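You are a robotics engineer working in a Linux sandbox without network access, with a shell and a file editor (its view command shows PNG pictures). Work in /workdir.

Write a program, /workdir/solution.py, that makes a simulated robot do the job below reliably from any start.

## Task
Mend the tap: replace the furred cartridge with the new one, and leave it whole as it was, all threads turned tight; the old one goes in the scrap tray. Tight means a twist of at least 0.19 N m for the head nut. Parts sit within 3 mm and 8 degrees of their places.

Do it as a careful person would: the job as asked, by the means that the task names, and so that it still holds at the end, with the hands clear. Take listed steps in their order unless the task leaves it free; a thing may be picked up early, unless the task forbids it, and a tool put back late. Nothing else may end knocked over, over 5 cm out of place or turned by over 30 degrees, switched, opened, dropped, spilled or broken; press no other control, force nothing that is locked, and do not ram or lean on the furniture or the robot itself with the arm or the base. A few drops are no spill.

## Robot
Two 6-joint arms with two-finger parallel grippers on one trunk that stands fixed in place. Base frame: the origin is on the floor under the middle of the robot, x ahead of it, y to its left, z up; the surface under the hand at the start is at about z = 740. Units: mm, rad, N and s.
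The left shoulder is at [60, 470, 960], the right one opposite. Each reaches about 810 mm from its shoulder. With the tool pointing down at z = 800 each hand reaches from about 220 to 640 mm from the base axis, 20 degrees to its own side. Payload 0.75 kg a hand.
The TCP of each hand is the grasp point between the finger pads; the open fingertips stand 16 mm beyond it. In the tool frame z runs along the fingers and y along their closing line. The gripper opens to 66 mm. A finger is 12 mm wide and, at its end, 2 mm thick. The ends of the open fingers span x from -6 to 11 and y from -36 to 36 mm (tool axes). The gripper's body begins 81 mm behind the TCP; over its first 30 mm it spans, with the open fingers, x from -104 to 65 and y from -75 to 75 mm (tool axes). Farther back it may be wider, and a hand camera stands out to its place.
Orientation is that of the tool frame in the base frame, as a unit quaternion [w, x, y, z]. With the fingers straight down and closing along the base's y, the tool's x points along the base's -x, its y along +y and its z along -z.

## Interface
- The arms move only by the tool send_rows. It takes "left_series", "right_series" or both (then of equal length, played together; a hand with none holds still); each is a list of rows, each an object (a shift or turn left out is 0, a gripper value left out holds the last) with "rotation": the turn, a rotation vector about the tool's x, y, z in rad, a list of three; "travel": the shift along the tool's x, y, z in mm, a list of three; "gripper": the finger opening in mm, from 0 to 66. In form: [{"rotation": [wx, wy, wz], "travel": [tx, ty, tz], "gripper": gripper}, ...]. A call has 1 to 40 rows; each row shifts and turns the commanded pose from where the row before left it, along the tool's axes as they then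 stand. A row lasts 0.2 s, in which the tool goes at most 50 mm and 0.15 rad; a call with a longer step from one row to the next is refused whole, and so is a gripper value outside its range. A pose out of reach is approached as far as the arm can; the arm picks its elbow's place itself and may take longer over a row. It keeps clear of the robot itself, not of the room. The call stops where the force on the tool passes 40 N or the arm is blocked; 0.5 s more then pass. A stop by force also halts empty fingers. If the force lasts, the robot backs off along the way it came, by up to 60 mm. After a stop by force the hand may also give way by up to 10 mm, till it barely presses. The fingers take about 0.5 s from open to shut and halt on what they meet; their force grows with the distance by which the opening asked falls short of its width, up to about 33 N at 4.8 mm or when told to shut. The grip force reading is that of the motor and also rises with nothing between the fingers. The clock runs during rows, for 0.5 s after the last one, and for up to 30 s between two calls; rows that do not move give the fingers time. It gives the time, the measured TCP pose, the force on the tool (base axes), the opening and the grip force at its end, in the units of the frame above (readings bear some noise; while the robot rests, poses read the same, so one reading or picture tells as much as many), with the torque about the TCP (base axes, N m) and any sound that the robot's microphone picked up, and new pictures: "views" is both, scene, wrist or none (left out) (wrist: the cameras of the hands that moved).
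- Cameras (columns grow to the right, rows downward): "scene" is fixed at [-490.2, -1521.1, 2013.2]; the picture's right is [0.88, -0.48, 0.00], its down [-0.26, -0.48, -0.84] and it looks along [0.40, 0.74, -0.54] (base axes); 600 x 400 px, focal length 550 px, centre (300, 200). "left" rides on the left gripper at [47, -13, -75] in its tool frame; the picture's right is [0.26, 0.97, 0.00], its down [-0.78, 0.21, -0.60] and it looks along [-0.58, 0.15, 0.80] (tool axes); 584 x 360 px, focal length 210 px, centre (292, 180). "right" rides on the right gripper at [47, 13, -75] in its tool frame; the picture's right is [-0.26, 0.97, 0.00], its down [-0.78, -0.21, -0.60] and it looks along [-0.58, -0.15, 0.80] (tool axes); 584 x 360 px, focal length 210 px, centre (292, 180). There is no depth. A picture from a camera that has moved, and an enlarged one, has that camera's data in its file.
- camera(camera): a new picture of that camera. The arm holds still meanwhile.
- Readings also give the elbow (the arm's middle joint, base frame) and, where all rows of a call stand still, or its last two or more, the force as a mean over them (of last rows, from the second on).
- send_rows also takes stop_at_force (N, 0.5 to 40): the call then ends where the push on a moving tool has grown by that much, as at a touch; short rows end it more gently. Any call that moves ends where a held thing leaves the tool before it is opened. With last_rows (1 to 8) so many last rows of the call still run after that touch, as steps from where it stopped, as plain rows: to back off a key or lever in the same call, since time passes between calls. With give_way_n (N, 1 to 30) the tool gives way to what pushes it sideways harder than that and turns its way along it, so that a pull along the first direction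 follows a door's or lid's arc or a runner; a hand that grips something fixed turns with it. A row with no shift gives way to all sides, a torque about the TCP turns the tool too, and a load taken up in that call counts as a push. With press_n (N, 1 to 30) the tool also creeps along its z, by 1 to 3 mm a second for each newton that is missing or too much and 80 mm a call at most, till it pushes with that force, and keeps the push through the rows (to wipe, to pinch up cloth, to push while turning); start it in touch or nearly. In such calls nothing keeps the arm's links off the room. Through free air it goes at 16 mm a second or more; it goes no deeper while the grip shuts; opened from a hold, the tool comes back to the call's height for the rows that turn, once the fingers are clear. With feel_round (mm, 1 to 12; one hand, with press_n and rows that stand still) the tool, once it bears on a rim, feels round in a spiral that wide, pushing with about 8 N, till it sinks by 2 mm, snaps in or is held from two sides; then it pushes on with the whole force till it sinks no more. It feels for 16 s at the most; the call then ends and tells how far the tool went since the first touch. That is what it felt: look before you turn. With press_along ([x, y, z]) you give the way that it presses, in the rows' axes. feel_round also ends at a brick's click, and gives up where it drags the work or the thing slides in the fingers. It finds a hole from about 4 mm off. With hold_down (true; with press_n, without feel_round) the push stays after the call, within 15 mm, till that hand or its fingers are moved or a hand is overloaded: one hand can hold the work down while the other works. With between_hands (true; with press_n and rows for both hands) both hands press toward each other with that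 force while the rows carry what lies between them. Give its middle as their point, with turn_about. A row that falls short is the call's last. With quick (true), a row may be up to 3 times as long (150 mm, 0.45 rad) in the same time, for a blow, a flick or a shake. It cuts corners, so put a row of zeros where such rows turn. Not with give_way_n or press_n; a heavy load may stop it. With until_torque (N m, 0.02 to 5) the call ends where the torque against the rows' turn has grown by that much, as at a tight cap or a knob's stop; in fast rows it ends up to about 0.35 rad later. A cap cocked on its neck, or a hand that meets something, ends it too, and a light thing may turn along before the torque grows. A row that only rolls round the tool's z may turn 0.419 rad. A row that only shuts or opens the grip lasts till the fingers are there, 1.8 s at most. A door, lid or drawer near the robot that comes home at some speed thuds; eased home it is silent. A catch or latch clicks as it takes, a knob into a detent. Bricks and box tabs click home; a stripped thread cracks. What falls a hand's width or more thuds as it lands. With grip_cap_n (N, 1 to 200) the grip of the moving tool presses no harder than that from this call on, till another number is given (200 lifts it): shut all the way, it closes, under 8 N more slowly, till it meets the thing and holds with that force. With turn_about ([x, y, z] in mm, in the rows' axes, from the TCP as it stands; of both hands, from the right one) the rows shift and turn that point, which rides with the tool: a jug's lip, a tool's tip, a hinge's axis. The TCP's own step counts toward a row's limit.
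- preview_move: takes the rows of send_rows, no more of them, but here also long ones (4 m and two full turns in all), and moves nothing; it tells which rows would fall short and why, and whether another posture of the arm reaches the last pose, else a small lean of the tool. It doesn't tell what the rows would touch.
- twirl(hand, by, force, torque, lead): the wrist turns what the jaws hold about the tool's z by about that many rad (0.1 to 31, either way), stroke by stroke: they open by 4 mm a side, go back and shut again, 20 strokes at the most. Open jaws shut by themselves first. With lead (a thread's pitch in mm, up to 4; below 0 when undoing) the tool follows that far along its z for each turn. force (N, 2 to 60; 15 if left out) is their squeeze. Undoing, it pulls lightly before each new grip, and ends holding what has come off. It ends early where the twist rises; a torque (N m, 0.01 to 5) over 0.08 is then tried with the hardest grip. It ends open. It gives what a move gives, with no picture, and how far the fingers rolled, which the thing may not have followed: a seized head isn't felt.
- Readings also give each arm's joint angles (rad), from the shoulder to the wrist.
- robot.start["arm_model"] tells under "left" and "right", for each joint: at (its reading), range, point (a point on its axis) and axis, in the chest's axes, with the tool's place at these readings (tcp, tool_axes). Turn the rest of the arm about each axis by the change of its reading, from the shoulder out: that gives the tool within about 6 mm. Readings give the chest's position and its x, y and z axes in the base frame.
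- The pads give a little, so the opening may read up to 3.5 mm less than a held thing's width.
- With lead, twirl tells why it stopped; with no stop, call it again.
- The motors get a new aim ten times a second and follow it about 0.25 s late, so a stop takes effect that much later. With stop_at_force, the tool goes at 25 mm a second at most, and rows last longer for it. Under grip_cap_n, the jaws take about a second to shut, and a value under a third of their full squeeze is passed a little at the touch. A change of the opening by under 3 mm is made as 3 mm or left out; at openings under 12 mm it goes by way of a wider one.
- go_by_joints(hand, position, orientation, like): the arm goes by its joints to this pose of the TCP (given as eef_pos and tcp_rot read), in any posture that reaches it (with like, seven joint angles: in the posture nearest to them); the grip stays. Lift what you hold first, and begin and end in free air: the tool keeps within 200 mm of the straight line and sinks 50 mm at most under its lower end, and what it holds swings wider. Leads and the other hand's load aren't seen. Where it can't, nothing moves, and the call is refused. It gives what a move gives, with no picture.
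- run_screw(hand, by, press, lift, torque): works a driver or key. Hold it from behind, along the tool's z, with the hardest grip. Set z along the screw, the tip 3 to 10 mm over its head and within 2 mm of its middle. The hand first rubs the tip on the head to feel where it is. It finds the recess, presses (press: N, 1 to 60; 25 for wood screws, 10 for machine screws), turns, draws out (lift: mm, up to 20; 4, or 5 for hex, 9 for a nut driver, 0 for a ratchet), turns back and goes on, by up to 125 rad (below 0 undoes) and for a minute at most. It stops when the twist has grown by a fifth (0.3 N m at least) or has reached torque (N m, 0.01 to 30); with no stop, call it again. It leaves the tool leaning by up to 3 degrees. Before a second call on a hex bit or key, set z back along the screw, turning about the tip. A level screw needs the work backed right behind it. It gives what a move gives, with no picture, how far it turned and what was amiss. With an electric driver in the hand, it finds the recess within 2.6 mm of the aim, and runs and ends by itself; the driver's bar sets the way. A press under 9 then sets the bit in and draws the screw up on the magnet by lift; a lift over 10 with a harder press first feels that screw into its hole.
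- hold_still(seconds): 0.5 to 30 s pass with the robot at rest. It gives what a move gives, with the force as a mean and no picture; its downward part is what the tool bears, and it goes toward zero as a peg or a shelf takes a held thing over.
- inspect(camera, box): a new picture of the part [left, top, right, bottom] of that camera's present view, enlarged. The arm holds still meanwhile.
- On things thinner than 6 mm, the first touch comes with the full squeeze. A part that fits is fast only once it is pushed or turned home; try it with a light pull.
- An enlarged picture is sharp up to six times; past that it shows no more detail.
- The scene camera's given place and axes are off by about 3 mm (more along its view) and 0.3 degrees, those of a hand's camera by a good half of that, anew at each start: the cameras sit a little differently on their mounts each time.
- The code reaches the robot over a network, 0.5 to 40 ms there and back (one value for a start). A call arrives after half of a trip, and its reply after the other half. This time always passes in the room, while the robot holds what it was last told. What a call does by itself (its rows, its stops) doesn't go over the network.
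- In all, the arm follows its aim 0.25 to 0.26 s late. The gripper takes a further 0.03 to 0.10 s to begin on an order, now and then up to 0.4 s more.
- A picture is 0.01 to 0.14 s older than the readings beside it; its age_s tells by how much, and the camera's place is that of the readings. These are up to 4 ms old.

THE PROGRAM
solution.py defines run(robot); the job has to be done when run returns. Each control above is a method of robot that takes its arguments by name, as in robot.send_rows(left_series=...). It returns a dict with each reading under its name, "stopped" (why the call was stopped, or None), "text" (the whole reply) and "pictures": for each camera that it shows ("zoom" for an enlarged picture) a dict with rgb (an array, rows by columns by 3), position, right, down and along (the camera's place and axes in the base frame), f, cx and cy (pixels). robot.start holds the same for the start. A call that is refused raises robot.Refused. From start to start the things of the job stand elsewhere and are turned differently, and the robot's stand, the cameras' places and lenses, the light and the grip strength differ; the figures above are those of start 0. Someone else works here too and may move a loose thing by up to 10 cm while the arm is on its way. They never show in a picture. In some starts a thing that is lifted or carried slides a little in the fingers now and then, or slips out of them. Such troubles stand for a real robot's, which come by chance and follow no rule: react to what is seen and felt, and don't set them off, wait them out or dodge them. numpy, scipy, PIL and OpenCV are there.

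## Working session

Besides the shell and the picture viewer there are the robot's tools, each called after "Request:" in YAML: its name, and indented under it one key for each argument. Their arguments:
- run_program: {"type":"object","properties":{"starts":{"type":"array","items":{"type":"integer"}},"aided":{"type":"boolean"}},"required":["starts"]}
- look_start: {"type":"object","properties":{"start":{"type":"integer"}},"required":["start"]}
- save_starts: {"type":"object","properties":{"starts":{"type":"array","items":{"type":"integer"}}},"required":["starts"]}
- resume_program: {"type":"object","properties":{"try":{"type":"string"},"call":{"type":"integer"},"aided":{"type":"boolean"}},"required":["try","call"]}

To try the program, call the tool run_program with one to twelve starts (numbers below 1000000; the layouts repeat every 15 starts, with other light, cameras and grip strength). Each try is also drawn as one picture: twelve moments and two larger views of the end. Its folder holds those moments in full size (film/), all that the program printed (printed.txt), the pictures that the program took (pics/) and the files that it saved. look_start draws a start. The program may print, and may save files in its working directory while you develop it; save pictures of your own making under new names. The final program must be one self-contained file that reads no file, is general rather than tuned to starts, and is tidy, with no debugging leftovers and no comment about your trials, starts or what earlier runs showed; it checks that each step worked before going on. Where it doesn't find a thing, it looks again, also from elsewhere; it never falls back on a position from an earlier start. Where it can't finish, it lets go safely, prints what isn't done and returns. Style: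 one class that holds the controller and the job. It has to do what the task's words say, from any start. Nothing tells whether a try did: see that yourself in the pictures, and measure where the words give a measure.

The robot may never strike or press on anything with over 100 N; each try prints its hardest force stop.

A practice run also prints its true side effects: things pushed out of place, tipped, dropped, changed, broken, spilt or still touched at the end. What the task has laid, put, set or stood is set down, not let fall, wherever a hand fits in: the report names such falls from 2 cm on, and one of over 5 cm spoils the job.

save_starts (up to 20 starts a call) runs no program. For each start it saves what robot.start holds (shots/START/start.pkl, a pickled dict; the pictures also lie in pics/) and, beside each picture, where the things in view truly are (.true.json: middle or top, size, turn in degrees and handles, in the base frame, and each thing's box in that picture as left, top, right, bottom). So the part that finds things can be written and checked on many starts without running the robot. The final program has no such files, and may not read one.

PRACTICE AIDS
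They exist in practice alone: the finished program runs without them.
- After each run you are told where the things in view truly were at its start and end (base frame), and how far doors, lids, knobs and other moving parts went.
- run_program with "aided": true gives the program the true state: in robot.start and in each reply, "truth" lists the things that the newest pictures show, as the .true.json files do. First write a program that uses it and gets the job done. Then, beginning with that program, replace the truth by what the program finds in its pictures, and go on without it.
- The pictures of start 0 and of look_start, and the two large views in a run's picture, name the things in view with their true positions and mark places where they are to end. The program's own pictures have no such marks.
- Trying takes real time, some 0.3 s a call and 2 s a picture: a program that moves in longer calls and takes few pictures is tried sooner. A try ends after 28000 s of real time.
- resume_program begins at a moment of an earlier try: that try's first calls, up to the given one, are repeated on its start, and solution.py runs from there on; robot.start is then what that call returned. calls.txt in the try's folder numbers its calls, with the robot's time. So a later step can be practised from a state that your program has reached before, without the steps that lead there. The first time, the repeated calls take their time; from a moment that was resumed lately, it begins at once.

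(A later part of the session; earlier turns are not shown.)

```bash
cd /workdir && for r in 008 009 010 011 014 018; do echo "== $r"; cut -c1-260 runs/${r}_start4/printed.txt | head -48; done; ls runs/014_start4
```

```text
== 008
(array([382.5, -47.5]), np.float64(1.776778224540538))
#2 t=5 move r p=[-32.17 -37.7  256.49] z=[-0.31 -0.77] err=[-1.84  2.05 -3.51] [-0.77  0.31  0.4 ] F=[-7.4 -9.  -3.1] T=[-0.02, -0.07, -0.1] gap=65.9 ff=0.1
   sight#3 r at [-32.17 -37.7  256.49] good=197 shift=[-17.     1.89   0.23] rot=[ 1.75 -2.3   1.33]
#4 t=9 move r p=[-27.18 -42.26 249.5 ] z=[ 0.24 -0.11] err=[ 3.15 -2.51 -0.5 ] [-0.11 -0.25 -0.37] F=[-5.6 -5.9 -2.4] T=[0.07, 0.02, -0.07] gap=65.9 ff=0.0
   sight#5 r at [-27.19 -42.29 249.5 ] good=117 shift=[-1.73 -1.8   0.31] rot=[0.13 0.17 0.04]
#6 t=15 move r p=[-29.32 -40.01 251.78] z=[0.3  0.05] err=[ 1.02 -0.26  1.78] [ 0.05 -0.3   0.01] F=[-2.6 -2.2 -0.6] T=[0.05, -0.04, 0.11] gap=65.9 ff=0.0
   sight#7 r at [-29.17 -40.03 251.68] good=197 shift=[ 0.35 -0.45  0.04] rot=[-0.05 -0.05 -0.03]
#8 t=20 move r p=[-67.4  -89.37 231.09] z=[12.34 15.58] err=[-0.67 -1.93  1.09] [-0.   -0.39 -0.18] F=[5.9 8.1 0.8] T=[-0.12, 0.06, -0.04] gap=65.9 ff=0.1
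   sight#9 r at [-67.48 -89.27 231.06] good=155 shift=[-0.7   0.    0.63] rot=[-0.05 -0.07 -0.06]
#10 t=22 move r p=[-30.27 -38.76 238.06] z=[-0.1  -0.34] err=[ 0.06  0.99 -1.94] [-0.34  0.1   0.1 ] F=[ -8.1 -10.7  -3.2] T=[0.01, -0.11, -0.07] gap=65.9 ff=0.0
   sight#11 r at [-30.18 -38.77 237.94] good=192 shift=[ 0.13  0.2  -0.08] rot=[0.09 0.03 0.01]
#13 t=29 move l p=[-45.52  65.34 254.72] z=[-0.34  0.64] err=[-3.38 -2.28 -5.28] [ 0.64  0.34 -0.2 ] F=[-7.6 14.7 -6.1] T=[-0.1, 0.0, -0.12] gap=65.9 ff=0.0
   sight#14 l at [-45.52  65.34 254.72] good=101 shift=[-10.65  -8.41   2.09] rot=[ 0.92 -0.64  1.18]
#15 t=33 move l p=[-42.29  66.61 246.28] z=[-0.38  0.12] err=[-0.14 -1.01 -3.72] [0.12 0.38 0.01] F=[  9.9 -14.6   2.7] T=[0.03, 0.13, 0.12] gap=65.9 ff=0.0
   sight#16 l at [-42.28  66.61 246.28] good=134 shift=[-2.9   0.61 -0.17] rot=[-0.16  0.01  0.03]
#17 t=40 move l p=[-40.69  67.91 252.89] z=[0.28 0.09] err=[1.45 0.29 2.89] [ 0.09 -0.28  0.11] F=[-6.8 10.9 -5.1] T=[-0.01, -0.09, -0.1] gap=65.9 ff=0.0
   sight#18 l at [-40.53  68.04 252.98] good=170 shift=[ 0.92  0.86 -0.5 ] rot=[ 0.1   0.13 -0.01]
#19 t=44 move l p=[-74.97 123.29 227.98] z=[ 10.24 -16.36] err=[-1.08  4.75 -2.02] [0.31 0.2  0.15] F=[ 5.  -8.3  0.2] T=[0.03, 0.1, 0.1] gap=65.9 ff=0.0
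   sight#20 l at [-75.04 123.02 228.29] good=151 shift=[-0.54 -1.08  0.05] rot=[ 0.1  -0.13 -0.06]
#21 t=46 move l p=[-44.23  66.52 238.09] z=[-0.02  0.61] err=[-2.08 -1.1  -1.91] [ 0.61  0.02 -0.1 ] F=[-8.4 13.7 -3.8] T=[-0.02, -0.01, -0.11] gap=65.9 ff=0.1
   sight#22 l at [-44.02  66.64 238.15] good=156 shift=[ 0.35 -0.12 -0.05] rot=[ 0.01 -0.07 -0.  ]
CHECKPOINT cal 25
#33 t=58 above r p=[ -0.01   0.49 229.  ] z=[0.04 0.2 ] err=[-0.01  0.49 -1.  ] [ 0.2  -0.04 -0.09] F=[ 6.7 11.3  3.2] T=[-0.09, 0.0, 0.08] gap=65.9 ff=0.1
   sight#34 r at [ -0.03   0.43 229.  ] good=167 shift=[ 0.11 -0.09  0.13] rot=[-0.04  0.03  0.08]
#39 t=64 at r p=[  0.48  -0.5  167.54] z=[ 0.11 -0.07] err=[ 0.48 -0.5  -0.46] [-0.07 -0.11 -0.11] F=[-6.9 -7.  -3.1] T=[0.07, 0.02, -0.11] gap=65.9 ff=0.1
CHECKPOINT atcap 41
   TEXT 42 ['heard: pop']
#42 t=65 grip r p=[  0.95   0.64 169.61] z=[0.36 0.04] err=[0.95 0.64 1.61] [ 0.04 -0.36  0.08] F=[-2.7 -4.5 -0.2] T=[-0.05, 0.12, 0.03] gap=36.4 ff=32.8
#44 t=66 pull r p=[  1.08   0.36 171.11] z=[ 0.36 -0.1 ] err=[1.08 0.36 3.11] [-0.1  -0.36  0.09] F=[-8.3 -8.8 -1.6] T=[0.09, -0.03, -0.03] gap=36.3 ff=32.9
#45 t=67 pull r p=[  0.82   0.06 173.48] z=[ 0.28 -0.23] err=[0.82 0.06 5.48] [-0.23 -0.28  0.09] F=[-7.3 -9.2 -3.9] T=[0.07, 0.03, 0.0] gap=36.3 ff=32.9
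#46 t=68 pull r p=[  0.77  -0.34 174.95] z=[ 0.17 -0.35] err=[ 0.77 -0.34  6.95] [-0.35 -0.17  0.07] F=[-5.  -7.  -3.6] T=[0.13, 0.02, -0.05] gap=36.3 ff=33.2
#47 t=68 pull r p=[  0.31  -0.47 176.94] z=[ 0.08 -0.46] err=[ 0.31 -0.47  8.94] [-0.46 -0.08  0.08] F=[-5.5 -6.8 -4.1] T=[0.15, -0.02, -0.02] gap=36.3 ff=32.9
#48 t=70 pull r p=[  0.89   0.14 181.18] z=[ 0.17 -0.34] err=[ 0.89  0.14 13.18] [-0.34 -0.17  0.07] F=[-5.3 -6.2 -3.3] T=[0.09, -0.05, 0.0] gap=36.3 ff=32.8
#49 t=70 pull r p=[  0.8    0.17 183.69] z=[ 0.13 -0.37] err=[ 0.8   0.17 15.69] [-0.37 -0.13  0.07] F=[-5.9 -7.3 -4. ] T=[0.08, 0.03, -0.03] gap=36.3 ff=32.9
#50 t=71 pull r p=[  0.85   0.03 186.26] z=[ 0.09 -0.42] err=[ 0.85  0.03 18.26] [-0.42 -0.09  0.06] F=[-5.4 -6.6 -4.1] T=[0.09, -0.04, -0.02] gap=36.3 ff=32.6
#51 t=72 pull r p=[  0.66   0.57 187.45] z=[ 0.06 -0.32] err=[ 0.66  0.57 19.45] [-0.32 -0.06  0.45] F=[-5.6 -5.8 -4.5] T=[0.06, -0.13, -0.1] gap=36.3 ff=33.0
#52 t=73 pull r p=[  0.96   0.45 190.84] z=[ 0.06 -0.28] err=[ 0.96  0.45 22.84] [-0.28 -0.06  0.42] F=[-5.5 -5.9 -4. ] T=[0.05, -0.1, -0.06] gap=36.3 ff=32.8
#53 t=74 pull r p=[  0.75   0.33 193.57] z=[ 0.03 -0.37] err=[ 0.75  0.33 25.57] [-0.37 -0.03  0.43] F=[-4.4 -4.2 -4. ] T=[0.07, -0.1, -0.01] gap=36.3 ff=32.8
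#54 t=75 pull r p=[  0.64   0.46 195.62] z=[ 0.02 -0.36] err=[ 0.64  0.46 27.62] [-0.36 -0.02  0.44] F=[-2.6 -2.1 -4.9] T=[0.02, -0.06, -0.05] gap=36.3 ff=32.9
#55 t=76 pull r p=[  1.08   0.89 200.54] z=[ 0.11 -0.22] err=[ 1.08  0.89 32.54] [-0.22 -0.11  0.46] F=[-4.2 -3.2 -3.3] T=[0.04, -0.06, -0.05] gap=36.3 ff=32.9
#57 t=78 up r p=[  0.42   1.41 265.64] z=[0.34 0.63] err=[0.42 1.41 5.64] [ 0.63 -0.34  0.07] F=[-10.9 -12.7  -5.3] T=[0.02, -0.09, 0.06] gap=36.3 ff=32.8
      TRUE {'name': 'new cartridge', 'centre': [446.0, -175.0, 789.0], 'size': [31.0, 31.0, 91.0], 'yaw': -90.0, 'tilt': 0, 'foot_top_z': [744.0, 835.0]}
      TRUE {'name': 'return spring', 'centre': [396.0, -40.0, 896.0], 'size': [19.0, 18.0, 22.0], 'yaw': -90.0, 'tilt': 0, 'foot_top_z': [885.0, 907.0]}
      TRUE {'name': 'head nut', 'centre': [396.0, -40.0, 871.0], 'size': [44.0, 42.0, 43.0], 'yaw': -90.0, 'tilt': 0, 'foot_top_z': [850.0, 893.0]}
      TRUE {'name': 'push cap', 'centre': [396.0, -39.0, 999.0], 'size': [39.0, 39.0, 37.0], 'yaw': -90.0, 'tilt': 1, 'foot_top_z': [980.0, 1018.0]}
      TRUE {'name': 'furred cartridge', 'centre': [396.0, -40.0, 871.0], 'size': [31.0, 31.0, 91.0], 'yaw': -90.0, 'tilt': 0, 'foot_top_z': [826.0, 917.0]}
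      TRUE {'name': 'scrap', 'top': [414.0, 162.0, 744.0], 'size': [134.0, 104.0], 'yaw': -109.0}
      TRUE {'name': 'scrap tray', 'centre': [414.0, 162.0, 755.0], 'size': [140.0, 110.0, 30.0], 'yaw': -109.0, 'tilt': 0, 'foot_top_z': [740.0, 770.0]}
== 009
cam [-149.63  204.22  168.72]
2.183974119400191 1.0768958323404785
#61 t=82 tilt r p=[-17.96  19.83 294.53] z=[-25.38  38.04] err=[ 2.04 -0.17  4.53] [ 0.28 -0.7  -0.87] F=[8.3 6.8 2.7] T=[-0.17, 0.03, 0.03] gap=36.3 ff=32.9
#67 t=90 over r p=[ -68.91 -139.43   36.24] z=[-0.3  0.1] err=[1.09 0.57 1.24] [ 0.1  0.3 -0.2] F=[-5.8 -5.1  2.4] T=[0.04, -0.03, -0.04] gap=36.3 ff=33.2
#68 t=91 down r p=[ -68.46 -139.18   33.78] z=[-0.24  0.04] err=[ 1.54  0.82 -1.22] [ 0.04  0.24 -0.25] F=[-4.  -4.3  2.4] T=[-0.03, 0.09, 0.07] gap=36.3 ff=32.5
#69 t=92 down r p=[ -68.48 -139.04   30.63] z=[-0.25  0.03] err=[ 1.52  0.96 -4.37] [ 0.03  0.25 -0.25] F=[-4.6 -3.2  2.7] T=[-0.07, 0.08, 0.08] gap=36.3 ff=33.4
#70 t=93 down r p=[ -67.76 -138.36   27.87] z=[-0.08  0.2 ] err=[ 2.24  1.64 -7.13] [ 0.2   0.08 -0.25] F=[-2.4 -3.2  2.7] T=[-0.04, 0.08, 0.05] gap=36.3 ff=33.0
#71 t=94 down r p=[ -67.9  -138.4    24.65] z=[-0.17  0.12] err=[  2.1    1.6  -10.35] [ 0.12  0.17 -0.25] F=[-3.5 -3.3  2.2] T=[-0.04, 0.11, 0.01] gap=36.3 ff=32.9
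#72 t=95 down r p=[ -67.72 -138.3    24.28] z=[-0.12  0.17] err=[  2.28   1.7  -10.72] [ 0.17  0.12 -0.26] F=[-5.  -6.1  7.4] T=[-0.11, 0.04, -0.02] gap=36.3 ff=33.0
#73 t=96 down r p=[ -67.65 -138.22   24.29] z=[-0.11  0.18] err=[  2.35   1.78 -10.71] [ 0.18  0.11 -0.26] F=[-6.6 -6.2 10.1] T=[-0.15, -0.01, 0.04] gap=36.3 ff=32.9
#74 t=96 down r p=[ -67.31 -137.87   24.21] z=[-0.01  0.29] err=[  2.69   2.13 -10.79] [ 0.29  0.01 -0.26] F=[-7.  -8.1 19.6] T=[-0.16, 0.19, 0.02] gap=36.3 ff=32.9
#75 t=97 down r p=[ -67.13 -137.72   24.22] z=[0.01 0.27] err=[  2.87   2.28 -10.78] [ 0.27 -0.01 -0.24] F=[-9.7 -9.9 25.3] T=[-0.14, 0.31, 0.05] gap=36.3 ff=32.4
#76 t=98 relax r p=[ -67.13 -137.73   24.14] z=[0.   0.27] err=[  2.87   2.27 -10.86] [ 0.27 -0.   -0.24] F=[-3.7 -4.3 14.6] T=[0.08, -0.03, 0.09] gap=36.3 ff=32.5
#77 t=100 open r p=[ -67.01 -137.59   23.91] z=[-0.02  0.26] err=[  2.99   2.41 -11.09] [ 0.26  0.02 -0.28] F=[ 0.7 -0.5 -0.8] T=[0.12, -0.06, -0.02] gap=60.3 ff=0.0
      TRUE {'name': 'push cap', 'centre': [327.0, -180.0, 758.0], 'size': [39.0, 39.0, 37.0], 'yaw': -96.0, 'tilt': 0, 'foot_top_z': [740.0, 777.0]}
   sight#84 r at [ -0.49   0.3  219.58] good=138 shift=[0.06 0.18 0.1 ] rot=[ 0.07 -0.02 -0.05]
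#94 t=117 at r p=[ -2.24   0.57 133.59] z=[-0.35  0.09] err=[-2.24  0.57  0.59] [0.09 0.35 0.2 ] F=[ -9.  -11.3  -0.9] T=[0.04, -0.09, -0.06] gap=60.3 ff=0.1
CHECKPOINT atnut 96
   TEXT 97 ['fingers rolled: -3.002', 'strokes: 5']
time: 155.1
left_eef_pos: [300.8, 105.4, 874.9]
left_tcp_rot: [0.269, 0.454, 0.837, -0.143]
left_wrist_force: [1.0, -0.9, 0.0]
left_mean force: [-0.02, -0.23, -0.2]
left_torque: [0.01, 0.01, -0.01]
left_finger_gap: 65.9
left_finger_force: 0.0
left_joint angles: [0.988, 0.159, 0.0, 2.185, -0.002, 0.18, -0.005]
left_elbow: [118.1, 381.9, 1247.0]
right_eef_pos: [399.7, -46.7, 874.8]
right_tcp_rot: [0.016, 0.986, -0.163, -0.014]
right_wrist_force: [7.3, 8.8, 0.2]
right_mean force: [7.68, 9.29, 1.29]
right_torque: [-0.1, 0.03, 0.07]
right_finger_gap: 62.9
right_finger_force: 0.1
right_joint angles: [0.89, 0.794, 0.0, 0.955, 0.009, 1.433, -1.925]
right_elbow: [220.9, -271.0, 1128.0]
chest position: [-0.0, -0.1, 959.8]
chest axes: [[1.0, 0.0, 0.0], [0.0, 1.0, 0.0], [0.0, 0.0, 1.0]]
fingers rolled: -3.002
strokes: 5
#97 t=155 twirl r p=[  1.11   1.06 135.16] z=[0.26 0.22] err=[1.11 1.06 2.16] [ -0.11  -0.39 111.4 ] F=[7.3 8.8 0.2] T=[-0.1, 0.03, 0.07] gap=62.9 ff=0.1
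      TRUE {'name': 'return spring', 'centre': [396.0, -40.0, 897.0], 'size': [19.0, 18.0, 22.0], 'yaw': 68.0, 'tilt': 0, 'foot_top_z': [886.0, 908.0]}
      TRUE {'name': 'head nut', 'centre': [396.0, -40.0, 873.0], 'size': [44.0, 42.0, 43.0], 'yaw': 68.0, 'tilt': 0, 'foot_top_z': [851.0, 894.0]}
      TRUE {'name': 'furred cartridge', 'centre': [396.0, -40.0, 871.0], 'size': [31.0, 31.0, 91.0], 'yaw': -90.0, 'tilt': 0, 'foot_top_z': [826.0, 917.0]}
== 010
[[-2.93 -1.7   0.15 -2.93 -1.71 -2.93]
 [ 2.93  1.1   2.99  2.93  2.08  2.93]] [0.89 0.79 0.96 0.02 1.44 0.02] [-0.02 -0.01 -1.  ]
#105 t=127 rolled q6=1.994 lag=[  3.88  -6.81  11.59   2.32 -11.97   4.47] r p=[  0.3    2.36 138.1 ] z=[ 0.22 -0.04] F=[-4.  -6.9  0.2] T=[-0.05, 0.07, 0.05] gap=60.3 ff=0.0
#106 t=128 grip q6=1.995 lag=[  2.81  -6.87  11.25   2.35 -16.09   4.07] r p=[ -0.72   2.02 137.97] z=[ 0.06 -0.24] F=[3.8 3.7 5.4] T=[-0.22, 0.54, 0.08] gap=42.0 ff=33.0
#107 t=129 step q6=1.995 lag=[  2.38  -6.92  11.37   3.45 -16.    -2.13] r p=[ -0.71   2.06 137.97] z=[ 0.12 -0.27] F=[-2.4 -4.3  3.3] T=[-0.04, 0.4, 0.13] gap=42.0 ff=32.8
#108 t=130 step q6=1.994 lag=[  2.35  -6.73  11.29   3.64 -16.18  -7.54] r p=[ -0.72   2.02 138.06] z=[ 0.12 -0.28] F=[ -8.2 -11.1   0.2] T=[0.12, 0.12, -0.07] gap=42.0 ff=32.9
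#109 t=131 step q6=1.989 lag=[  2.22  -6.92  11.37   3.7  -16.01  -8.41] r p=[ -0.74   2.09 137.97] z=[ 0.13 -0.28] F=[3.6 5.1 5.1] T=[-0.17, 0.31, -0.15] gap=41.9 ff=33.3
#110 t=132 step q6=1.988 lag=[  2.35  -6.71  10.8    3.53 -14.91 -13.07] r p=[ -0.65   2.14 137.92] z=[ 0.15 -0.24] F=[3.8 3.6 4.8] T=[-0.18, 0.36, -0.17] gap=41.9 ff=32.5
#111 t=133 step q6=1.983 lag=[  2.18  -6.79  11.42   3.45 -16.07 -14.33] r p=[ -0.79   2.14 138.06] z=[ 0.12 -0.26] F=[ -8.8 -10.5  -0.9] T=[0.17, -0.04, -0.2] gap=41.9 ff=32.8
#112 t=134 step q6=1.977 lag=[  1.55  -7.6   12.83   3.88 -16.73 -14.14] r p=[ -0.9    2.42 138.03] z=[ 0.14 -0.28] F=[-8.7 -9.9 -0.4] T=[0.14, -0.02, -0.23] gap=41.9 ff=32.6
#113 t=135 step q6=1.969 lag=[  1.18  -6.8   10.98   3.92 -14.78 -11.94] r p=[ -1.05   2.54 137.93] z=[ 0.17 -0.24] F=[3.2 5.6 4.7] T=[-0.1, 0.3, -0.17] gap=41.7 ff=32.0
#114 t=136 step q6=1.958 lag=[  1.5   -8.07  13.32   3.2  -15.79  -7.16] r p=[ -0.86   2.74 137.91] z=[ 0.14 -0.22] F=[-6.9 -7.7  0.1] T=[0.0, -0.2, -0.21] gap=41.6 ff=32.2
#115 t=137 step q6=1.953 lag=[  1.39  -8.12  13.23   3.24 -16.28  -8.4 ] r p=[ -0.98   2.67 137.86] z=[ 0.12 -0.24] F=[ -8.8 -10.3  -1.2] T=[0.14, -0.06, -0.28] gap=41.6 ff=32.0
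#116 t=138 step q6=1.953 lag=[  1.27  -8.12  13.23   3.4  -16.29 -13.83] r p=[ -1.01   2.7  137.86] z=[ 0.13 -0.25] F=[ -8.6 -11.2   0.2] T=[0.16, -0.08, -0.27] gap=41.6 ff=31.2
#117 t=139 step q6=1.944 lag=[  1.31  -8.22  13.31   3.18 -15.72 -11.45] r p=[ -0.94   2.81 137.83] z=[ 0.14 -0.22] F=[4.5 5.9 6.5] T=[-0.21, 0.25, -0.23] gap=41.4 ff=31.5
#118 t=140 step q6=1.939 lag=[  0.83  -9.    15.17   3.42 -17.76 -11.85] r p=[ -1.12   2.93 137.95] z=[ 0.12 -0.27] F=[-10.7 -11.5  -0.6] T=[0.17, -0.16, -0.23] gap=41.4 ff=31.7
#119 t=141 step q6=1.911 lag=[  0.2  -10.24  17.87   1.33 -19.51 -14.41] r p=[ -1.58   3.58 138.06] z=[ 0.01 -0.21] F=[-1.7 -0.6  3.9] T=[-0.2, 0.02, -0.34] gap=41.3 ff=31.3
#120 t=142 step q6=1.883 lag=[ -0.84  -9.59  16.65   1.2  -17.85 -15.88] r p=[ -2.     4.02 138.06] z=[ 0.05 -0.15] F=[3.3 5.7 5.1] T=[-0.2, 0.19, -0.47] gap=41.3 ff=30.8
#121 t=142 step q6=1.855 lag=[ -0.72  -9.95  16.71   0.64 -17.71 -18.22] r p=[ -2.02   4.05 137.88] z=[ 0.02 -0.14] F=[4.4 6.9 5.2] T=[-0.21, 0.2, -0.48] gap=41.3 ff=30.5
#122 t=143 step q6=1.828 lag=[ -1.11 -10.58  18.02   1.08 -19.02 -21.1 ] r p=[ -2.12   4.15 137.91] z=[ 0.02 -0.18] F=[-8.2 -7.9  0.6] T=[0.21, -0.2, -0.43] gap=41.3 ff=30.7
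#123 t=144 step q6=1.798 lag=[ -1.28  -9.9   16.42   1.86 -18.42 -21.08] r p=[ -2.21   3.94 137.82] z=[ 0.04 -0.22] F=[4.1 7.7 5.8] T=[-0.18, 0.13, -0.46] gap=41.3 ff=30.6
#124 t=151 stroke q6=-2.012 lag=[  9.28  -7.75  15.32  11.7  -14.35  -9.55] r p=[  4.26  -0.4  138.7 ] z=[ 0.58 -0.3 ] F=[ -8.3 -10.5  -0.1] T=[-0.3, -0.09, -0.09] gap=41.3 ff=30.8
#125 t=152 pull q6=-2.012 lag=[  9.5  -13.57   2.56  10.9    2.79  -9.46] r p=[  4.11  -0.52 138.71] z=[ 0.49 -0.33] F=[-5.5 -9.2 -6.8] T=[0.13, -0.34, -0.07] gap=41.3 ff=30.4
      TRUE {'name': 'return spring', 'centre': [396.0, -40.0, 898.0], 'size': [19.0, 18.0, 22.0], 'yaw': 130.0, 'tilt': 0, 'foot_top_z': [887.0, 909.0]}
      TRUE {'name': 'head nut', 'centre': [396.0, -40.0, 873.0], 'size': [44.0, 42.0, 43.0], 'yaw': 130.0, 'tilt': 0, 'foot_top_z': [852.0, 895.0]}
#129 t=160 back q6=1.984 lag=[  2.68  -9.84  14.56   4.7  -13.64  10.29] r p=[  0.25   2.61 139.31] z=[ 0.27 -0.2 ] F=[-2.3 -3.2 -0.1] T=[-0.04, 0.04, 0.09] gap=56.3 ff=0.1
#130 t=161 grip q6=1.995 lag=[  1.39 -10.11  14.68   3.65 -17.39  -0.77] r p=[ -0.93   2.6  139.19] z=[ 0.08 -0.33] F=[4.  5.3 4.1] T=[-0.31, 0.15, 0.02] gap=42.3 ff=33.1
#131 t=168 stroke q6=-1.993 lag=[  7.2   -8.48  14.76   8.47 -15.28  -7.81] r p=[  2.63   0.42 140.13] z=[ 0.36 -0.28] F=[-3.  -4.4  0.2] T=[0.05, -0.16, -0.06] gap=41.9 ff=31.9
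#132 t=169 pull q6=-1.995 lag=[  7.32 -15.66   4.91   8.33  -0.57  -5.68] r p=[  2.64   0.37 140.25] z=[ 0.27 -0.38] F=[ -8.3 -11.6  -9.4] T=[0.38, -0.26, -0.07] gap=41.9 ff=31.2
      TRUE {'name': 'return spring', 'centre': [396.0, -40.0, 899.0], 'size': [19.0, 18.0, 22.0], 'yaw': -6.0, 'tilt': 0, 'foot_top_z': [888.0, 910.0]}
      TRUE {'name': 'head nut', 'centre': [396.0, -40.0, 875.0], 'size': [44.0, 42.0, 43.0], 'yaw': -6.0, 'tilt': 0, 'foot_top_z': [853.0, 896.0]}
#136 t=178 back q6=1.997 lag=[  2.85 -11.64  11.78   2.84  -9.03  -1.08] r p=[  0.09   2.85 139.49] z=[ 0.18 -0.13] F=[-1.3 -2.  -0.8] T=[0.1, 0.01, 0.06] gap=55.9 ff=0.0
#137 t=179 grip q6=1.997 lag=[  2.57 -11.74  11.9    3.5  -12.83  -1.61] r p=[ -0.38   2.29 139.47] z=[ 0.08 -0.32] F=[3.3 2.3 2.4] T=[-0.14, 0.36, 0.02] gap=43.3 ff=32.9
#138 t=186 stroke q6=-1.991 lag=[  6.08  -9.57  12.3    8.89 -15.01 -10.36] r p=[  1.81   0.26 140.8 ] z=[ 0.26 -0.44] F=[1.2 0.1 0.8] T=[0.0, -0.12, -0.09] gap=43.3 ff=33.0
#139 t=186 pull q6=-1.991 lag=[  6.31 -15.07  -0.6    7.74   1.98 -10.22] r p=[  1.63   0.19 140.95] z=[ 0.16 -0.46] F=[ -8.2 -11.5  -9.2] T=[0.31, -0.34, -0.06] gap=43.3 ff=32.8
      TRUE {'name': 'return spring', 'centre': [396.0, -40.0, 901.0], 'size': [19.0, 18.0, 22.0], 'yaw': -138.0, 'tilt': 0, 'foot_top_z': [890.0, 912.0]}
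      TRUE {'name': 'head nut', 'centre': [396.0, -40.0, 876.0], 'size': [44.0, 42.0, 43.0], 'yaw': -138.0, 'tilt': 0, 'foot_top_z': [855.0, 898.0]}
#143 t=195 back q6=1.984 lag=[  2.49 -12.17  15.56   1.49 -15.45   4.89] r p=[ -0.51   2.83 142.32] z=[ 0.01 -0.22] F=[-4.1 -5.9  0. ] T=[0.1, -0.07, 0.06] gap=56.1 ff=0.0
#144 t=196 grip q6=1.987 lag=[  2.11 -12.22  15.67   2.52 -15.36   2.45] r p=[ -0.49   2.86 142.33] z=[ 0.06 -0.25] F=[-3.6 -5.7  0.5] T=[0.26, -0.1, 0.1] gap=41.4 ff=33.1
#145 t=203 stroke q6=-1.994 lag=[  7.4   -8.77  12.31   8.1  -15.35  -3.24] r p=[  2.25  -0.11 143.24] z=[ 0.24 -0.39] F=[-4.3 -6.5  0.5] T=[0.04, -0.23, -0.09] gap=41.4 ff=33.0
#146 t=204 pull q6=-1.995 lag=[  7.54 -21.59  13.13   7.04 -11.2   -2.43] r p=[  2.21   0.04 143.42] z=[-0.08 -0.7 ] F=[ -9.2 -13.2  -7.2] T=[0.37, -0.23, -0.12] gap=41.4 ff=32.7
      TRUE {'name': 'return spring', 'centre': [396.0, -40.0, 902.0], 'size': [19.0, 18.0, 22.0], 'yaw': 91.0, 'tilt': 0, 'foot_top_z': [891.0, 913.0]}
      TRUE {'name': 'head nut', 'centre': [396.0, -40.0, 878.0], 'size': [44.0, 42.0, 43.0], 'yaw': 91.0, 'tilt': 0, 'foot_top_z': [856.0, 899.0]}
#150 t=213 back q6=1.986 lag=[  2.73 -17.05  14.11   1.15 -13.18  11.72] r p=[ -0.63   2.58 141.2 ] z=[-0.15 -0.39] F=[ 0.9  0.2 -0.8] T=[-0.06, 0.03, 0.1] gap=56.4 ff=0.1
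#151 t=214 grip q6=1.994 lag=[  2.53 -17.2   14.39   1.59 -14.85   3.92] r p=[ -0.83   2.37 141.2 ] z=[-0.18 -0.48] F=[-1.1 -2.3  0.8] T=[0.14, -0.03, 0.02] gap=42.0 ff=32.9
#152 t=221 stroke q6=-1.993 lag=[  6.36 -13.63  12.32   8.4   -9.8   -3.43] r p=[  2.32   0.79 142.57] z=[ 0.28 -0.37] F=[5.4 4.9 0.6] T=[-0.19, -0.02, -0.1] gap=41.7 ff=31.8
#153 t=222 pull q6=-1.993 lag=[  7.18 -19.09   1.87   8.37   2.34  -3.15] r p=[  2.38   0.15 143.46] z=[ 0.15 -0.54] F=[-1.9 -4.3 -4.6] T=[0.1, -0.18, -0.11] gap=41.7 ff=31.8
      TRUE {'name': 'return spring', 'centre': [396.0, -40.0, 905.0], 'size': [19.0, 18.0, 22.0], 'yaw': -44.0, 'tilt': 1, 'foot_top_z': [894.0, 916.0]}
== 011
#186 t=266 over lag=[  5.64 -14.9    7.34  -1.37  -4.97   4.79] r p=[ -70.95 -209.32   34.75] z=[ 0.15 -0.06] F=[ 4.3  1.6 -5.4] T=[-0.03, 0.1, -0.03] gap=43.3 ff=33.1
#187 t=267 down lag=[ 5.24 -6.03  8.03 -1.57 -2.    4.77] r p=[ -69.11 -207.63   34.99] z=[0.7  0.39] F=[ 2.6  1.6 -2. ] T=[-0.07, 0.08, -0.01] gap=43.3 ff=33.0
#188 t=268 down lag=[ 5.32  2.66  7.97 -1.83 -1.75  4.94] r p=[ -67.86 -206.62   35.04] z=[1.09 0.71] F=[1.9 0.6 0.7] T=[-0.07, 0.11, -0.02] gap=43.3 ff=33.0
#189 t=268 down lag=[ 4.54  7.63  8.28 -1.98 -2.24  4.77] r p=[ -67.28 -205.78   33.84] z=[1.3  0.89] F=[1.6 0.3 2. ] T=[-0.04, 0.09, 0.03] gap=43.3 ff=32.6
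#190 t=269 down lag=[ 4.34  9.94  7.39 -1.9  -2.02  5.44] r p=[ -67.23 -205.66   31.49] z=[1.38 0.95] F=[0.4 0.3 2.3] T=[-0.02, 0.1, 0.01] gap=43.3 ff=32.7
#191 t=270 down lag=[ 4.32 11.17  7.99 -1.72 -5.72  5.45] r p=[ -67.38 -205.8    29.  ] z=[1.3  0.88] F=[ 1.1 -0.2  1.7] T=[-0.04, 0.11, 0.03] gap=43.3 ff=33.4
#192 t=271 down lag=[ 4.53 10.56  8.56 -1.68 -5.97  5.59] r p=[ -67.24 -205.79   25.87] z=[1.29 0.86] F=[1.3 0.  4.2] T=[-0.03, 0.13, -0.01] gap=43.3 ff=33.1
#193 t=272 down lag=[  4.62  18.35   7.52  -1.97 -10.13   5.79] r p=[ -67.03 -205.63   25.42] z=[1.4  0.96] F=[-0.3 -2.2 11.1] T=[0.05, 0.28, -0.02] gap=43.3 ff=33.3
      TRUE {'name': 'return spring', 'centre': [330.0, -246.0, 786.0], 'size': [19.0, 18.0, 22.0], 'yaw': 56.0, 'tilt': 0, 'foot_top_z': [775.0, 797.0]}
      TRUE {'name': 'head nut', 'centre': [329.0, -246.0, 761.0], 'size': [44.0, 42.0, 43.0], 'yaw': 56.0, 'tilt': 0, 'foot_top_z': [740.0, 783.0]}
   sight#202 r at [ -0.03  -0.95 199.69] good=147 shift=[-0.17 -0.15 -0.12] rot=[-0.02  0.05 -0.  ]
      TRUE {'name': 'thrust ring', 'centre': [395.0, -40.0, 876.0], 'size': [31.0, 29.0, 9.0], 'yaw': -90.0, 'tilt': 0, 'foot_top_z': [872.0, 881.0]}
#206 t=285 at lag=[ -0.24  -6.27  30.31   1.28 -21.54   5.07] r p=[  0.25  -0.3  148.29] z=[-0.38 -0.34] F=[1.  2.  2.2] T=[0.0, 0.12, -0.08] gap=46.2 ff=0.1
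CHECKPOINT atring 207
#208 t=286 grip lag=[ -0.55  -4.56  24.24   2.42 -13.7    4.95] r p=[  0.43  -0.16 147.43] z=[-0.2  -0.23] F=[6.5 9.7 7.7] T=[-0.05, 0.17, -0.01] gap=29.7 ff=33.4
#210 t=287 lift lag=[-0.64 -6.06 17.25  2.71 -3.87  4.93] r p=[  0.51  -0.07 147.53] z=[-0.14 -0.18] F=[5.5 6.3 4.9] T=[0.07, 0.05, -0.05] gap=29.7 ff=33.3
#211 t=288 lift lag=[-0.8  -8.3  11.31  2.66  1.87  4.89] r p=[  0.14  -0.38 147.54] z=[-0.23 -0.29] F=[ 0.2  0.4 -1.2] T=[0.19, -0.13, -0.02] gap=29.7 ff=33.3
#212 t=289 lift lag=[ -0.84 -10.02   5.02   2.64   9.16   4.89] r p=[  0.    -0.52 147.73] z=[-0.26 -0.32] F=[-0.3 -0.6 -2.2] T=[0.31, -0.19, 0.01] gap=29.7 ff=32.9
#213 t=290 lift lag=[ -1.14 -12.17   0.7    2.22  12.24   4.82] r p=[ -0.55  -0.8  148.27] z=[-0.4  -0.45] F=[-1.2 -0.1 -4.2] T=[0.28, -0.21, 0.02] gap=29.7 ff=33.6
#214 t=293 up lag=[ -1.32 -10.48   1.32   4.86  -9.04   4.94] r p=[ -0.08  -0.57 210.39] z=[-0.28 -0.46] F=[ -9.  -11.2  -5.4] T=[0.09, -0.02, 0.01] gap=29.5 ff=32.8
      TRUE {'name': 'thrust ring', 'centre': [395.0, -41.0, 939.0], 'size': [31.0, 29.0, 9.0], 'yaw': -94.0, 'tilt': 3, 'foot_top_z': [933.0, 944.0]}
      TRUE {'name': 'furred cartridge', 'centre': [396.0, -41.0, 934.0], 'size': [31.0, 31.0, 91.0], 'yaw': -93.0, 'tilt': 3, 'foot_top_z': [887.0, 980.0]}
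   sight#219 r at [  49.51 -132.38  156.7 ] good=139 shift=[0.01 0.03 0.16] rot=[ 0.02 -0.04  0.02]
   STOP 225 send_rows stopped in row 1 (right hand): the held thing left the tool; the commanded pose is now the measured one
   TEXT 225 ['heard: thud']
   STOP 226 send_rows stopped in row 1 (right hand): the held thing left the tool; the commanded pose is now the measured one
#227 t=303 over lag=[ 2.08 22.88 42.44  7.81 42.83 11.12] r p=[  50.17 -135.11  117.26] z=[ 0.14 -0.06] F=[-0.2 -0.8 -3.5] T=[-0.04, 0.03, 0.03] gap=0.0 ff=23.3
      TRUE {'name': 'thrust ring', 'centre': [513.0, -78.0, 755.0], 'size': [31.0, 29.0, 9.0], 'yaw': -92.0, 'tilt': 90, 'foot_top_z': [735.0, 774.0]}
CHECKPOINT ringover 228
#229 t=304 down lag=[ 1.89 26.88 46.42  7.76 40.62 11.02] r p=[  51.22 -134.19  117.29] z=[0.4  0.14] F=[-0.8 -1.4 -2.1] T=[-0.1, 0.06, 0.02] gap=0.0 ff=22.9
#230 t=305 down lag=[ 2.05 32.97 48.74  7.11 42.15 10.46] r p=[  52.66 -133.06  117.91] z=[0.84 0.51] F=[-0.9 -0.9 -1. ] T=[-0.09, 0.06, -0.01] gap=0.0 ff=23.0
#231 t=306 down lag=[ 2.12 37.65 51.23  4.24 44.94 10.86] r p=[  53.99 -131.46  117.9 ] z=[1.2  0.97] F=[1.  0.1 0.6] T=[-0.14, 0.05, -0.01] gap=0.0 ff=22.7
#232 t=307 down lag=[ 2.01 42.9  53.33  4.23 42.89 10.79] r p=[  54.76 -130.81  118.05] z=[1.44 1.15] F=[ 0.2 -0.2  1.8] T=[-0.09, 0.05, -0.02] gap=0.0 ff=22.0
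#233 t=308 down lag=[ 1.64 44.94 56.12  4.51 41.82 10.59] r p=[  55.57 -130.04  116.81] z=[1.62 1.27] F=[-3.  -1.9  2.5] T=[-0.09, 0.02, -0.02] gap=0.0 ff=22.2
#234 t=309 down lag=[ 1.93 43.39 57.82  4.24 44.28 10.73] r p=[  56.51 -129.46  113.48] z=[1.74 1.37] F=[-1.2  0.   2. ] T=[-0.1, 0.03, -0.03] gap=0.0 ff=23.1
#235 t=310 down lag=[ 1.95 42.43 59.46  4.27 42.77 10.72] r p=[  56.8  -129.26  110.4 ] z=[1.7  1.34] F=[-3.  -0.9  1.9] T=[-0.14, 0.05, -0.08] gap=0.0 ff=22.3
#236 t=311 down lag=[ 2.05 42.49 60.98  4.33 41.48 10.73] r p=[  57.22 -129.02  107.8 ] z=[1.71 1.35] F=[-1.7  0.   2.7] T=[-0.16, 0.05, -0.08] gap=0.0 ff=22.3
#237 t=312 down lag=[ 2.01 41.64 63.21  4.33 39.99 10.7 ] r p=[  57.66 -128.67  104.93] z=[1.71 1.34] F=[-1.2 -0.8  2.3] T=[-0.13, 0.06, -0.02] gap=0.0 ff=22.3
#238 t=313 down lag=[ 1.96 42.34 64.37  4.54 41.14 10.64] r p=[  58.4  -128.12  102.56] z=[1.85 1.44] F=[ 0.9 -0.2  3.4] T=[-0.09, 0.05, 0.0] gap=0.0 ff=22.8
#239 t=314 down lag=[ 2.12 42.04 65.97  4.42 39.16 10.69] r p=[  58.7  -127.97   99.79] z=[1.82 1.42] F=[-1.  -0.1  3.7] T=[-0.11, 0.05, 0.01] gap=0.0 ff=23.1
#240 t=315 down lag=[ 1.58 42.61 65.8   4.63 40.39 10.46] r p=[  58.96 -127.49   96.98] z=[1.9  1.47] F=[-0.2  0.5  2.6] T=[-0.14, 0.03, -0.04] gap=0.0 ff=22.8
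#241 t=316 down lag=[ 1.77 41.89 67.19  4.31 37.7  10.55] r p=[  59.04 -127.47   93.92] z=[1.79 1.42] F=[-1.3  0.1  2.6] T=[-0.11, 0.02, 0.0] gap=0.0 ff=22.5
#242 t=316 down lag=[ 1.78 38.2  68.49  4.74 36.51 10.48] r p=[  59.05 -127.56   89.35] z=[1.64 1.28] F=[-2.  -1.3  1.8] T=[-0.09, 0.06, -0.02] gap=0.0 ff=22.8
#243 t=318 down lag=[ 1.55 36.29 69.88  4.45 35.22 10.43] r p=[  59.09 -127.32   85.7 ] z=[1.55 1.23] F=[-3.4 -2.7  3. ] T=[-0.1, 0.06, -0.02] gap=0.0 ff=22.9
#244 t=318 down lag=[ 1.45 38.33 70.63  4.64 34.57 10.34] r p=[  59.58 -126.93   83.86] z=[1.65 1.29] F=[-1.4 -2.1  2.1] T=[-0.14, 0.04, 0.02] gap=0.0 ff=22.8
#245 t=319 down lag=[ 2.05 36.12 71.91  4.7  34.5  10.54] r p=[  60.04 -126.97   80.03] z=[1.61 1.26] F=[-3.6 -2.   1.5] T=[-0.11, 0.03, 0.01] gap=0.0 ff=22.8
#246 t=320 down lag=[ 1.48 32.57 73.62  5.13 30.71 10.24] r p=[  59.54 -127.07   75.61] z=[1.36 1.05] F=[-7.7 -4.5  2.2] T=[-0.02, -0.01, -0.02] gap=0.0 ff=22.5
#247 t=321 down lag=[ 1.69 33.49 74.81  4.4  31.44 10.43] r p=[  60.25 -126.52   73.33] z=[1.47 1.18] F=[-5.2 -3.4  1.9] T=[-0.13, 0.02, -0.05] gap=0.0 ff=23.1
== 014
      TRUE head nut [396.0, -40.0, 879.0] tilt 0 yaw 55.0 [857.0, 900.0]
#373 t=442 grip q6=-1.999 lag6=3 r p=[ -0.2   0.  144.9] Fz=1.3 Tz=0.03 gap=41.4
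#375 t=449 stroke q6=1.993 lag6=12 r p=[  0.1   0.4 143.3] Fz=3.9 Tz=0.11 gap=41.3
      TRUE head nut [396.0, -40.0, 878.0] tilt 0 yaw -171.0 [856.0, 899.0]
#385 t=462 grip q6=-2.000 lag6=2 r p=[ -0.4   0.5 139.8] Fz=-0.6 Tz=0.05 gap=43.1
#387 t=470 stroke q6=1.987 lag6=16 r p=[  0.2   0.1 138.3] Fz=4.2 Tz=0.12 gap=43.0
      TRUE head nut [396.0, -40.0, 876.0] tilt 0 yaw -38.0 [854.0, 897.0]
#395 t=482 grip q6=-1.997 lag6=3 r p=[  0.1   0.5 140.6] Fz=0.9 Tz=0.03 gap=42.8
#397 t=489 stroke q6=1.991 lag6=15 r p=[ -0.5   1.  139. ] Fz=7.0 Tz=0.1 gap=42.1
      TRUE head nut [396.0, -40.0, 874.0] tilt 0 yaw 91.0 [853.0, 896.0]
#405 t=502 grip q6=-2.004 lag6=3 r p=[  0.3   0.4 138.1] Fz=0.1 Tz=0.06 gap=41.4
#407 t=509 stroke q6=1.981 lag6=18 r p=[  0.1   0.6 136.1] Fz=6.0 Tz=0.14 gap=41.3
      TRUE head nut [396.0, -40.0, 873.0] tilt 0 yaw -135.0 [851.0, 894.0]
#416 t=521 grip q6=-2.016 lag6=11 r p=[ -0.5   0.4 137.6] Fz=-0.3 Tz=-0.02 gap=43.1
-1.93:20/0.13 -1.82:17/0.12 -1.72:18/0.14 -1.62:18/0.11 -1.52:15/0.11 -1.42:18/0.11 -1.33:23/0.10 -1.22:17/0.14 -1.12:16/0.15 -1.02:18/0.11 -0.92:17/0.10 -0.82:18/0.12 -0.72:17/0.12 -0.62:16/0.14 -0.52:17/0.15 -0.42:19/0.13 -0.32:20/0.15 -0.22:18/0.09 -0.13:21
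      TRUE head nut [396.0, -40.0, 872.0] tilt 0 yaw 55.0 [850.0, 893.0]
CHECKPOINT seated 448
0.99:29/0.34 1.00:31/0.38 1.03:29/0.40 1.05:26/0.40 1.07:27/0.43 1.09:26/0.41 1.11:20/0.33 1.13:24/0.24 1.16:18/0.15 1.18:17/0.20 1.20:14/0.14 1.22:19/0.22 1.24:19/0.24 1.26:18/0.23 1.27:26/0.35 1.28:30/0.44 1.31:23/0.43 1.33:27/0.44 1.34:34/0.46 1.37:25/0.41 
      TRUE head nut [396.0, -40.0, 872.0] tilt 0 yaw 41.0 [850.0, 893.0]
== 018
#458 t=559 cap r err=[-0.5  0.1 -0.8] [-0.4  0.1  0.3] Fz=-0.1 Tz=0.01 gap=36.3
#464 t=567 over r err=[-0.   0.3  0.7] [0.2 0.3 0. ] Fz=-3.6 Tz=-0.08 gap=36.3
      TRUE push cap [396.0, -39.0, 948.0] tilt 1 yaw -91.0 [929.0, 967.0]
CHECKPOINT capover 466
   TEXT 482 ['heard: snap']
   lower#482 53(-0.3,1.3|2) 47(0.3,-0.3|3) 43(0.1,-0.9|1) 44(0.1,2.1|-4) 37(-0.9,0.0|1) 36(0.2,-0.9|0) 34(-1.7,0.1|-1) 31(0.2,0.2|1) 29(0.5,0.9|1) 24(0.3,0.1|0) 23(0.1,0.5|2) 21(-0.8,0.4|2) 15(-0.7,-0.2|2) 14(-0.1,-0.1|2) 12(-0.2,-0.4|6) 11(-0.4,-0.7|12) -> 10
      TRUE return spring [396.0, -40.0, 896.0] tilt 0 yaw 61.0 [885.0, 907.0]
      TRUE push cap [396.0, -40.0, 904.0] tilt 0 yaw -91.0 [885.0, 922.0]
#485 t=580 push r p=[  1.2   1.1 170.5] Fz=12.6 Tz=-0.04 gap=36.3
#486 t=581 push r p=[  1.2   1.2 170.5] Fz=13.9 Tz=-0.01 gap=36.3
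#487 t=582 push r p=[  1.2   1.2 170.4] Fz=15.0 Tz=-0.05 gap=36.3
#488 t=583 push r p=[  1.2   1.1 170.5] Fz=16.2 Tz=-0.06 gap=36.3
#489 t=584 push r p=[  1.2   1.3 170.4] Fz=16.0 Tz=-0.01 gap=36.3
#490 t=584 push r p=[  1.1   1.2 170.5] Fz=16.7 Tz=0.0 gap=36.3
#491 t=586 push r p=[  1.2   1.3 170.5] Fz=18.6 Tz=-0.02 gap=36.3
#492 t=586 push r p=[  1.1   1.1 170.4] Fz=19.8 Tz=0.0 gap=36.3
#493 t=587 push r p=[  1.2   1.2 170.5] Fz=19.9 Tz=-0.03 gap=36.3
#494 t=588 push r p=[  1.3   1.2 170.5] Fz=21.2 Tz=-0.04 gap=36.3
#495 t=589 push r p=[  1.2   1.2 170.4] Fz=22.0 Tz=0.01 gap=36.3
#496 t=590 push r p=[  1.3   1.2 170.4] Fz=21.4 Tz=0.0 gap=36.3
      TRUE return spring [396.0, -40.0, 896.0] tilt 0 yaw 61.0 [885.0, 907.0]
      TRUE push cap [396.0, -40.0, 904.0] tilt 0 yaw -91.0 [885.0, 922.0]
      TRUE return spring [396.0, -40.0, 896.0] tilt 0 yaw 61.0 [885.0, 907.0]
      TRUE push cap [396.0, -40.0, 904.0] tilt 0 yaw -91.0 [885.0, 922.0]
calls.txt
ck_seated.pkl
dbg
film
film.png
pics
printed.txt
shots
solution.py
trace.pkl
```

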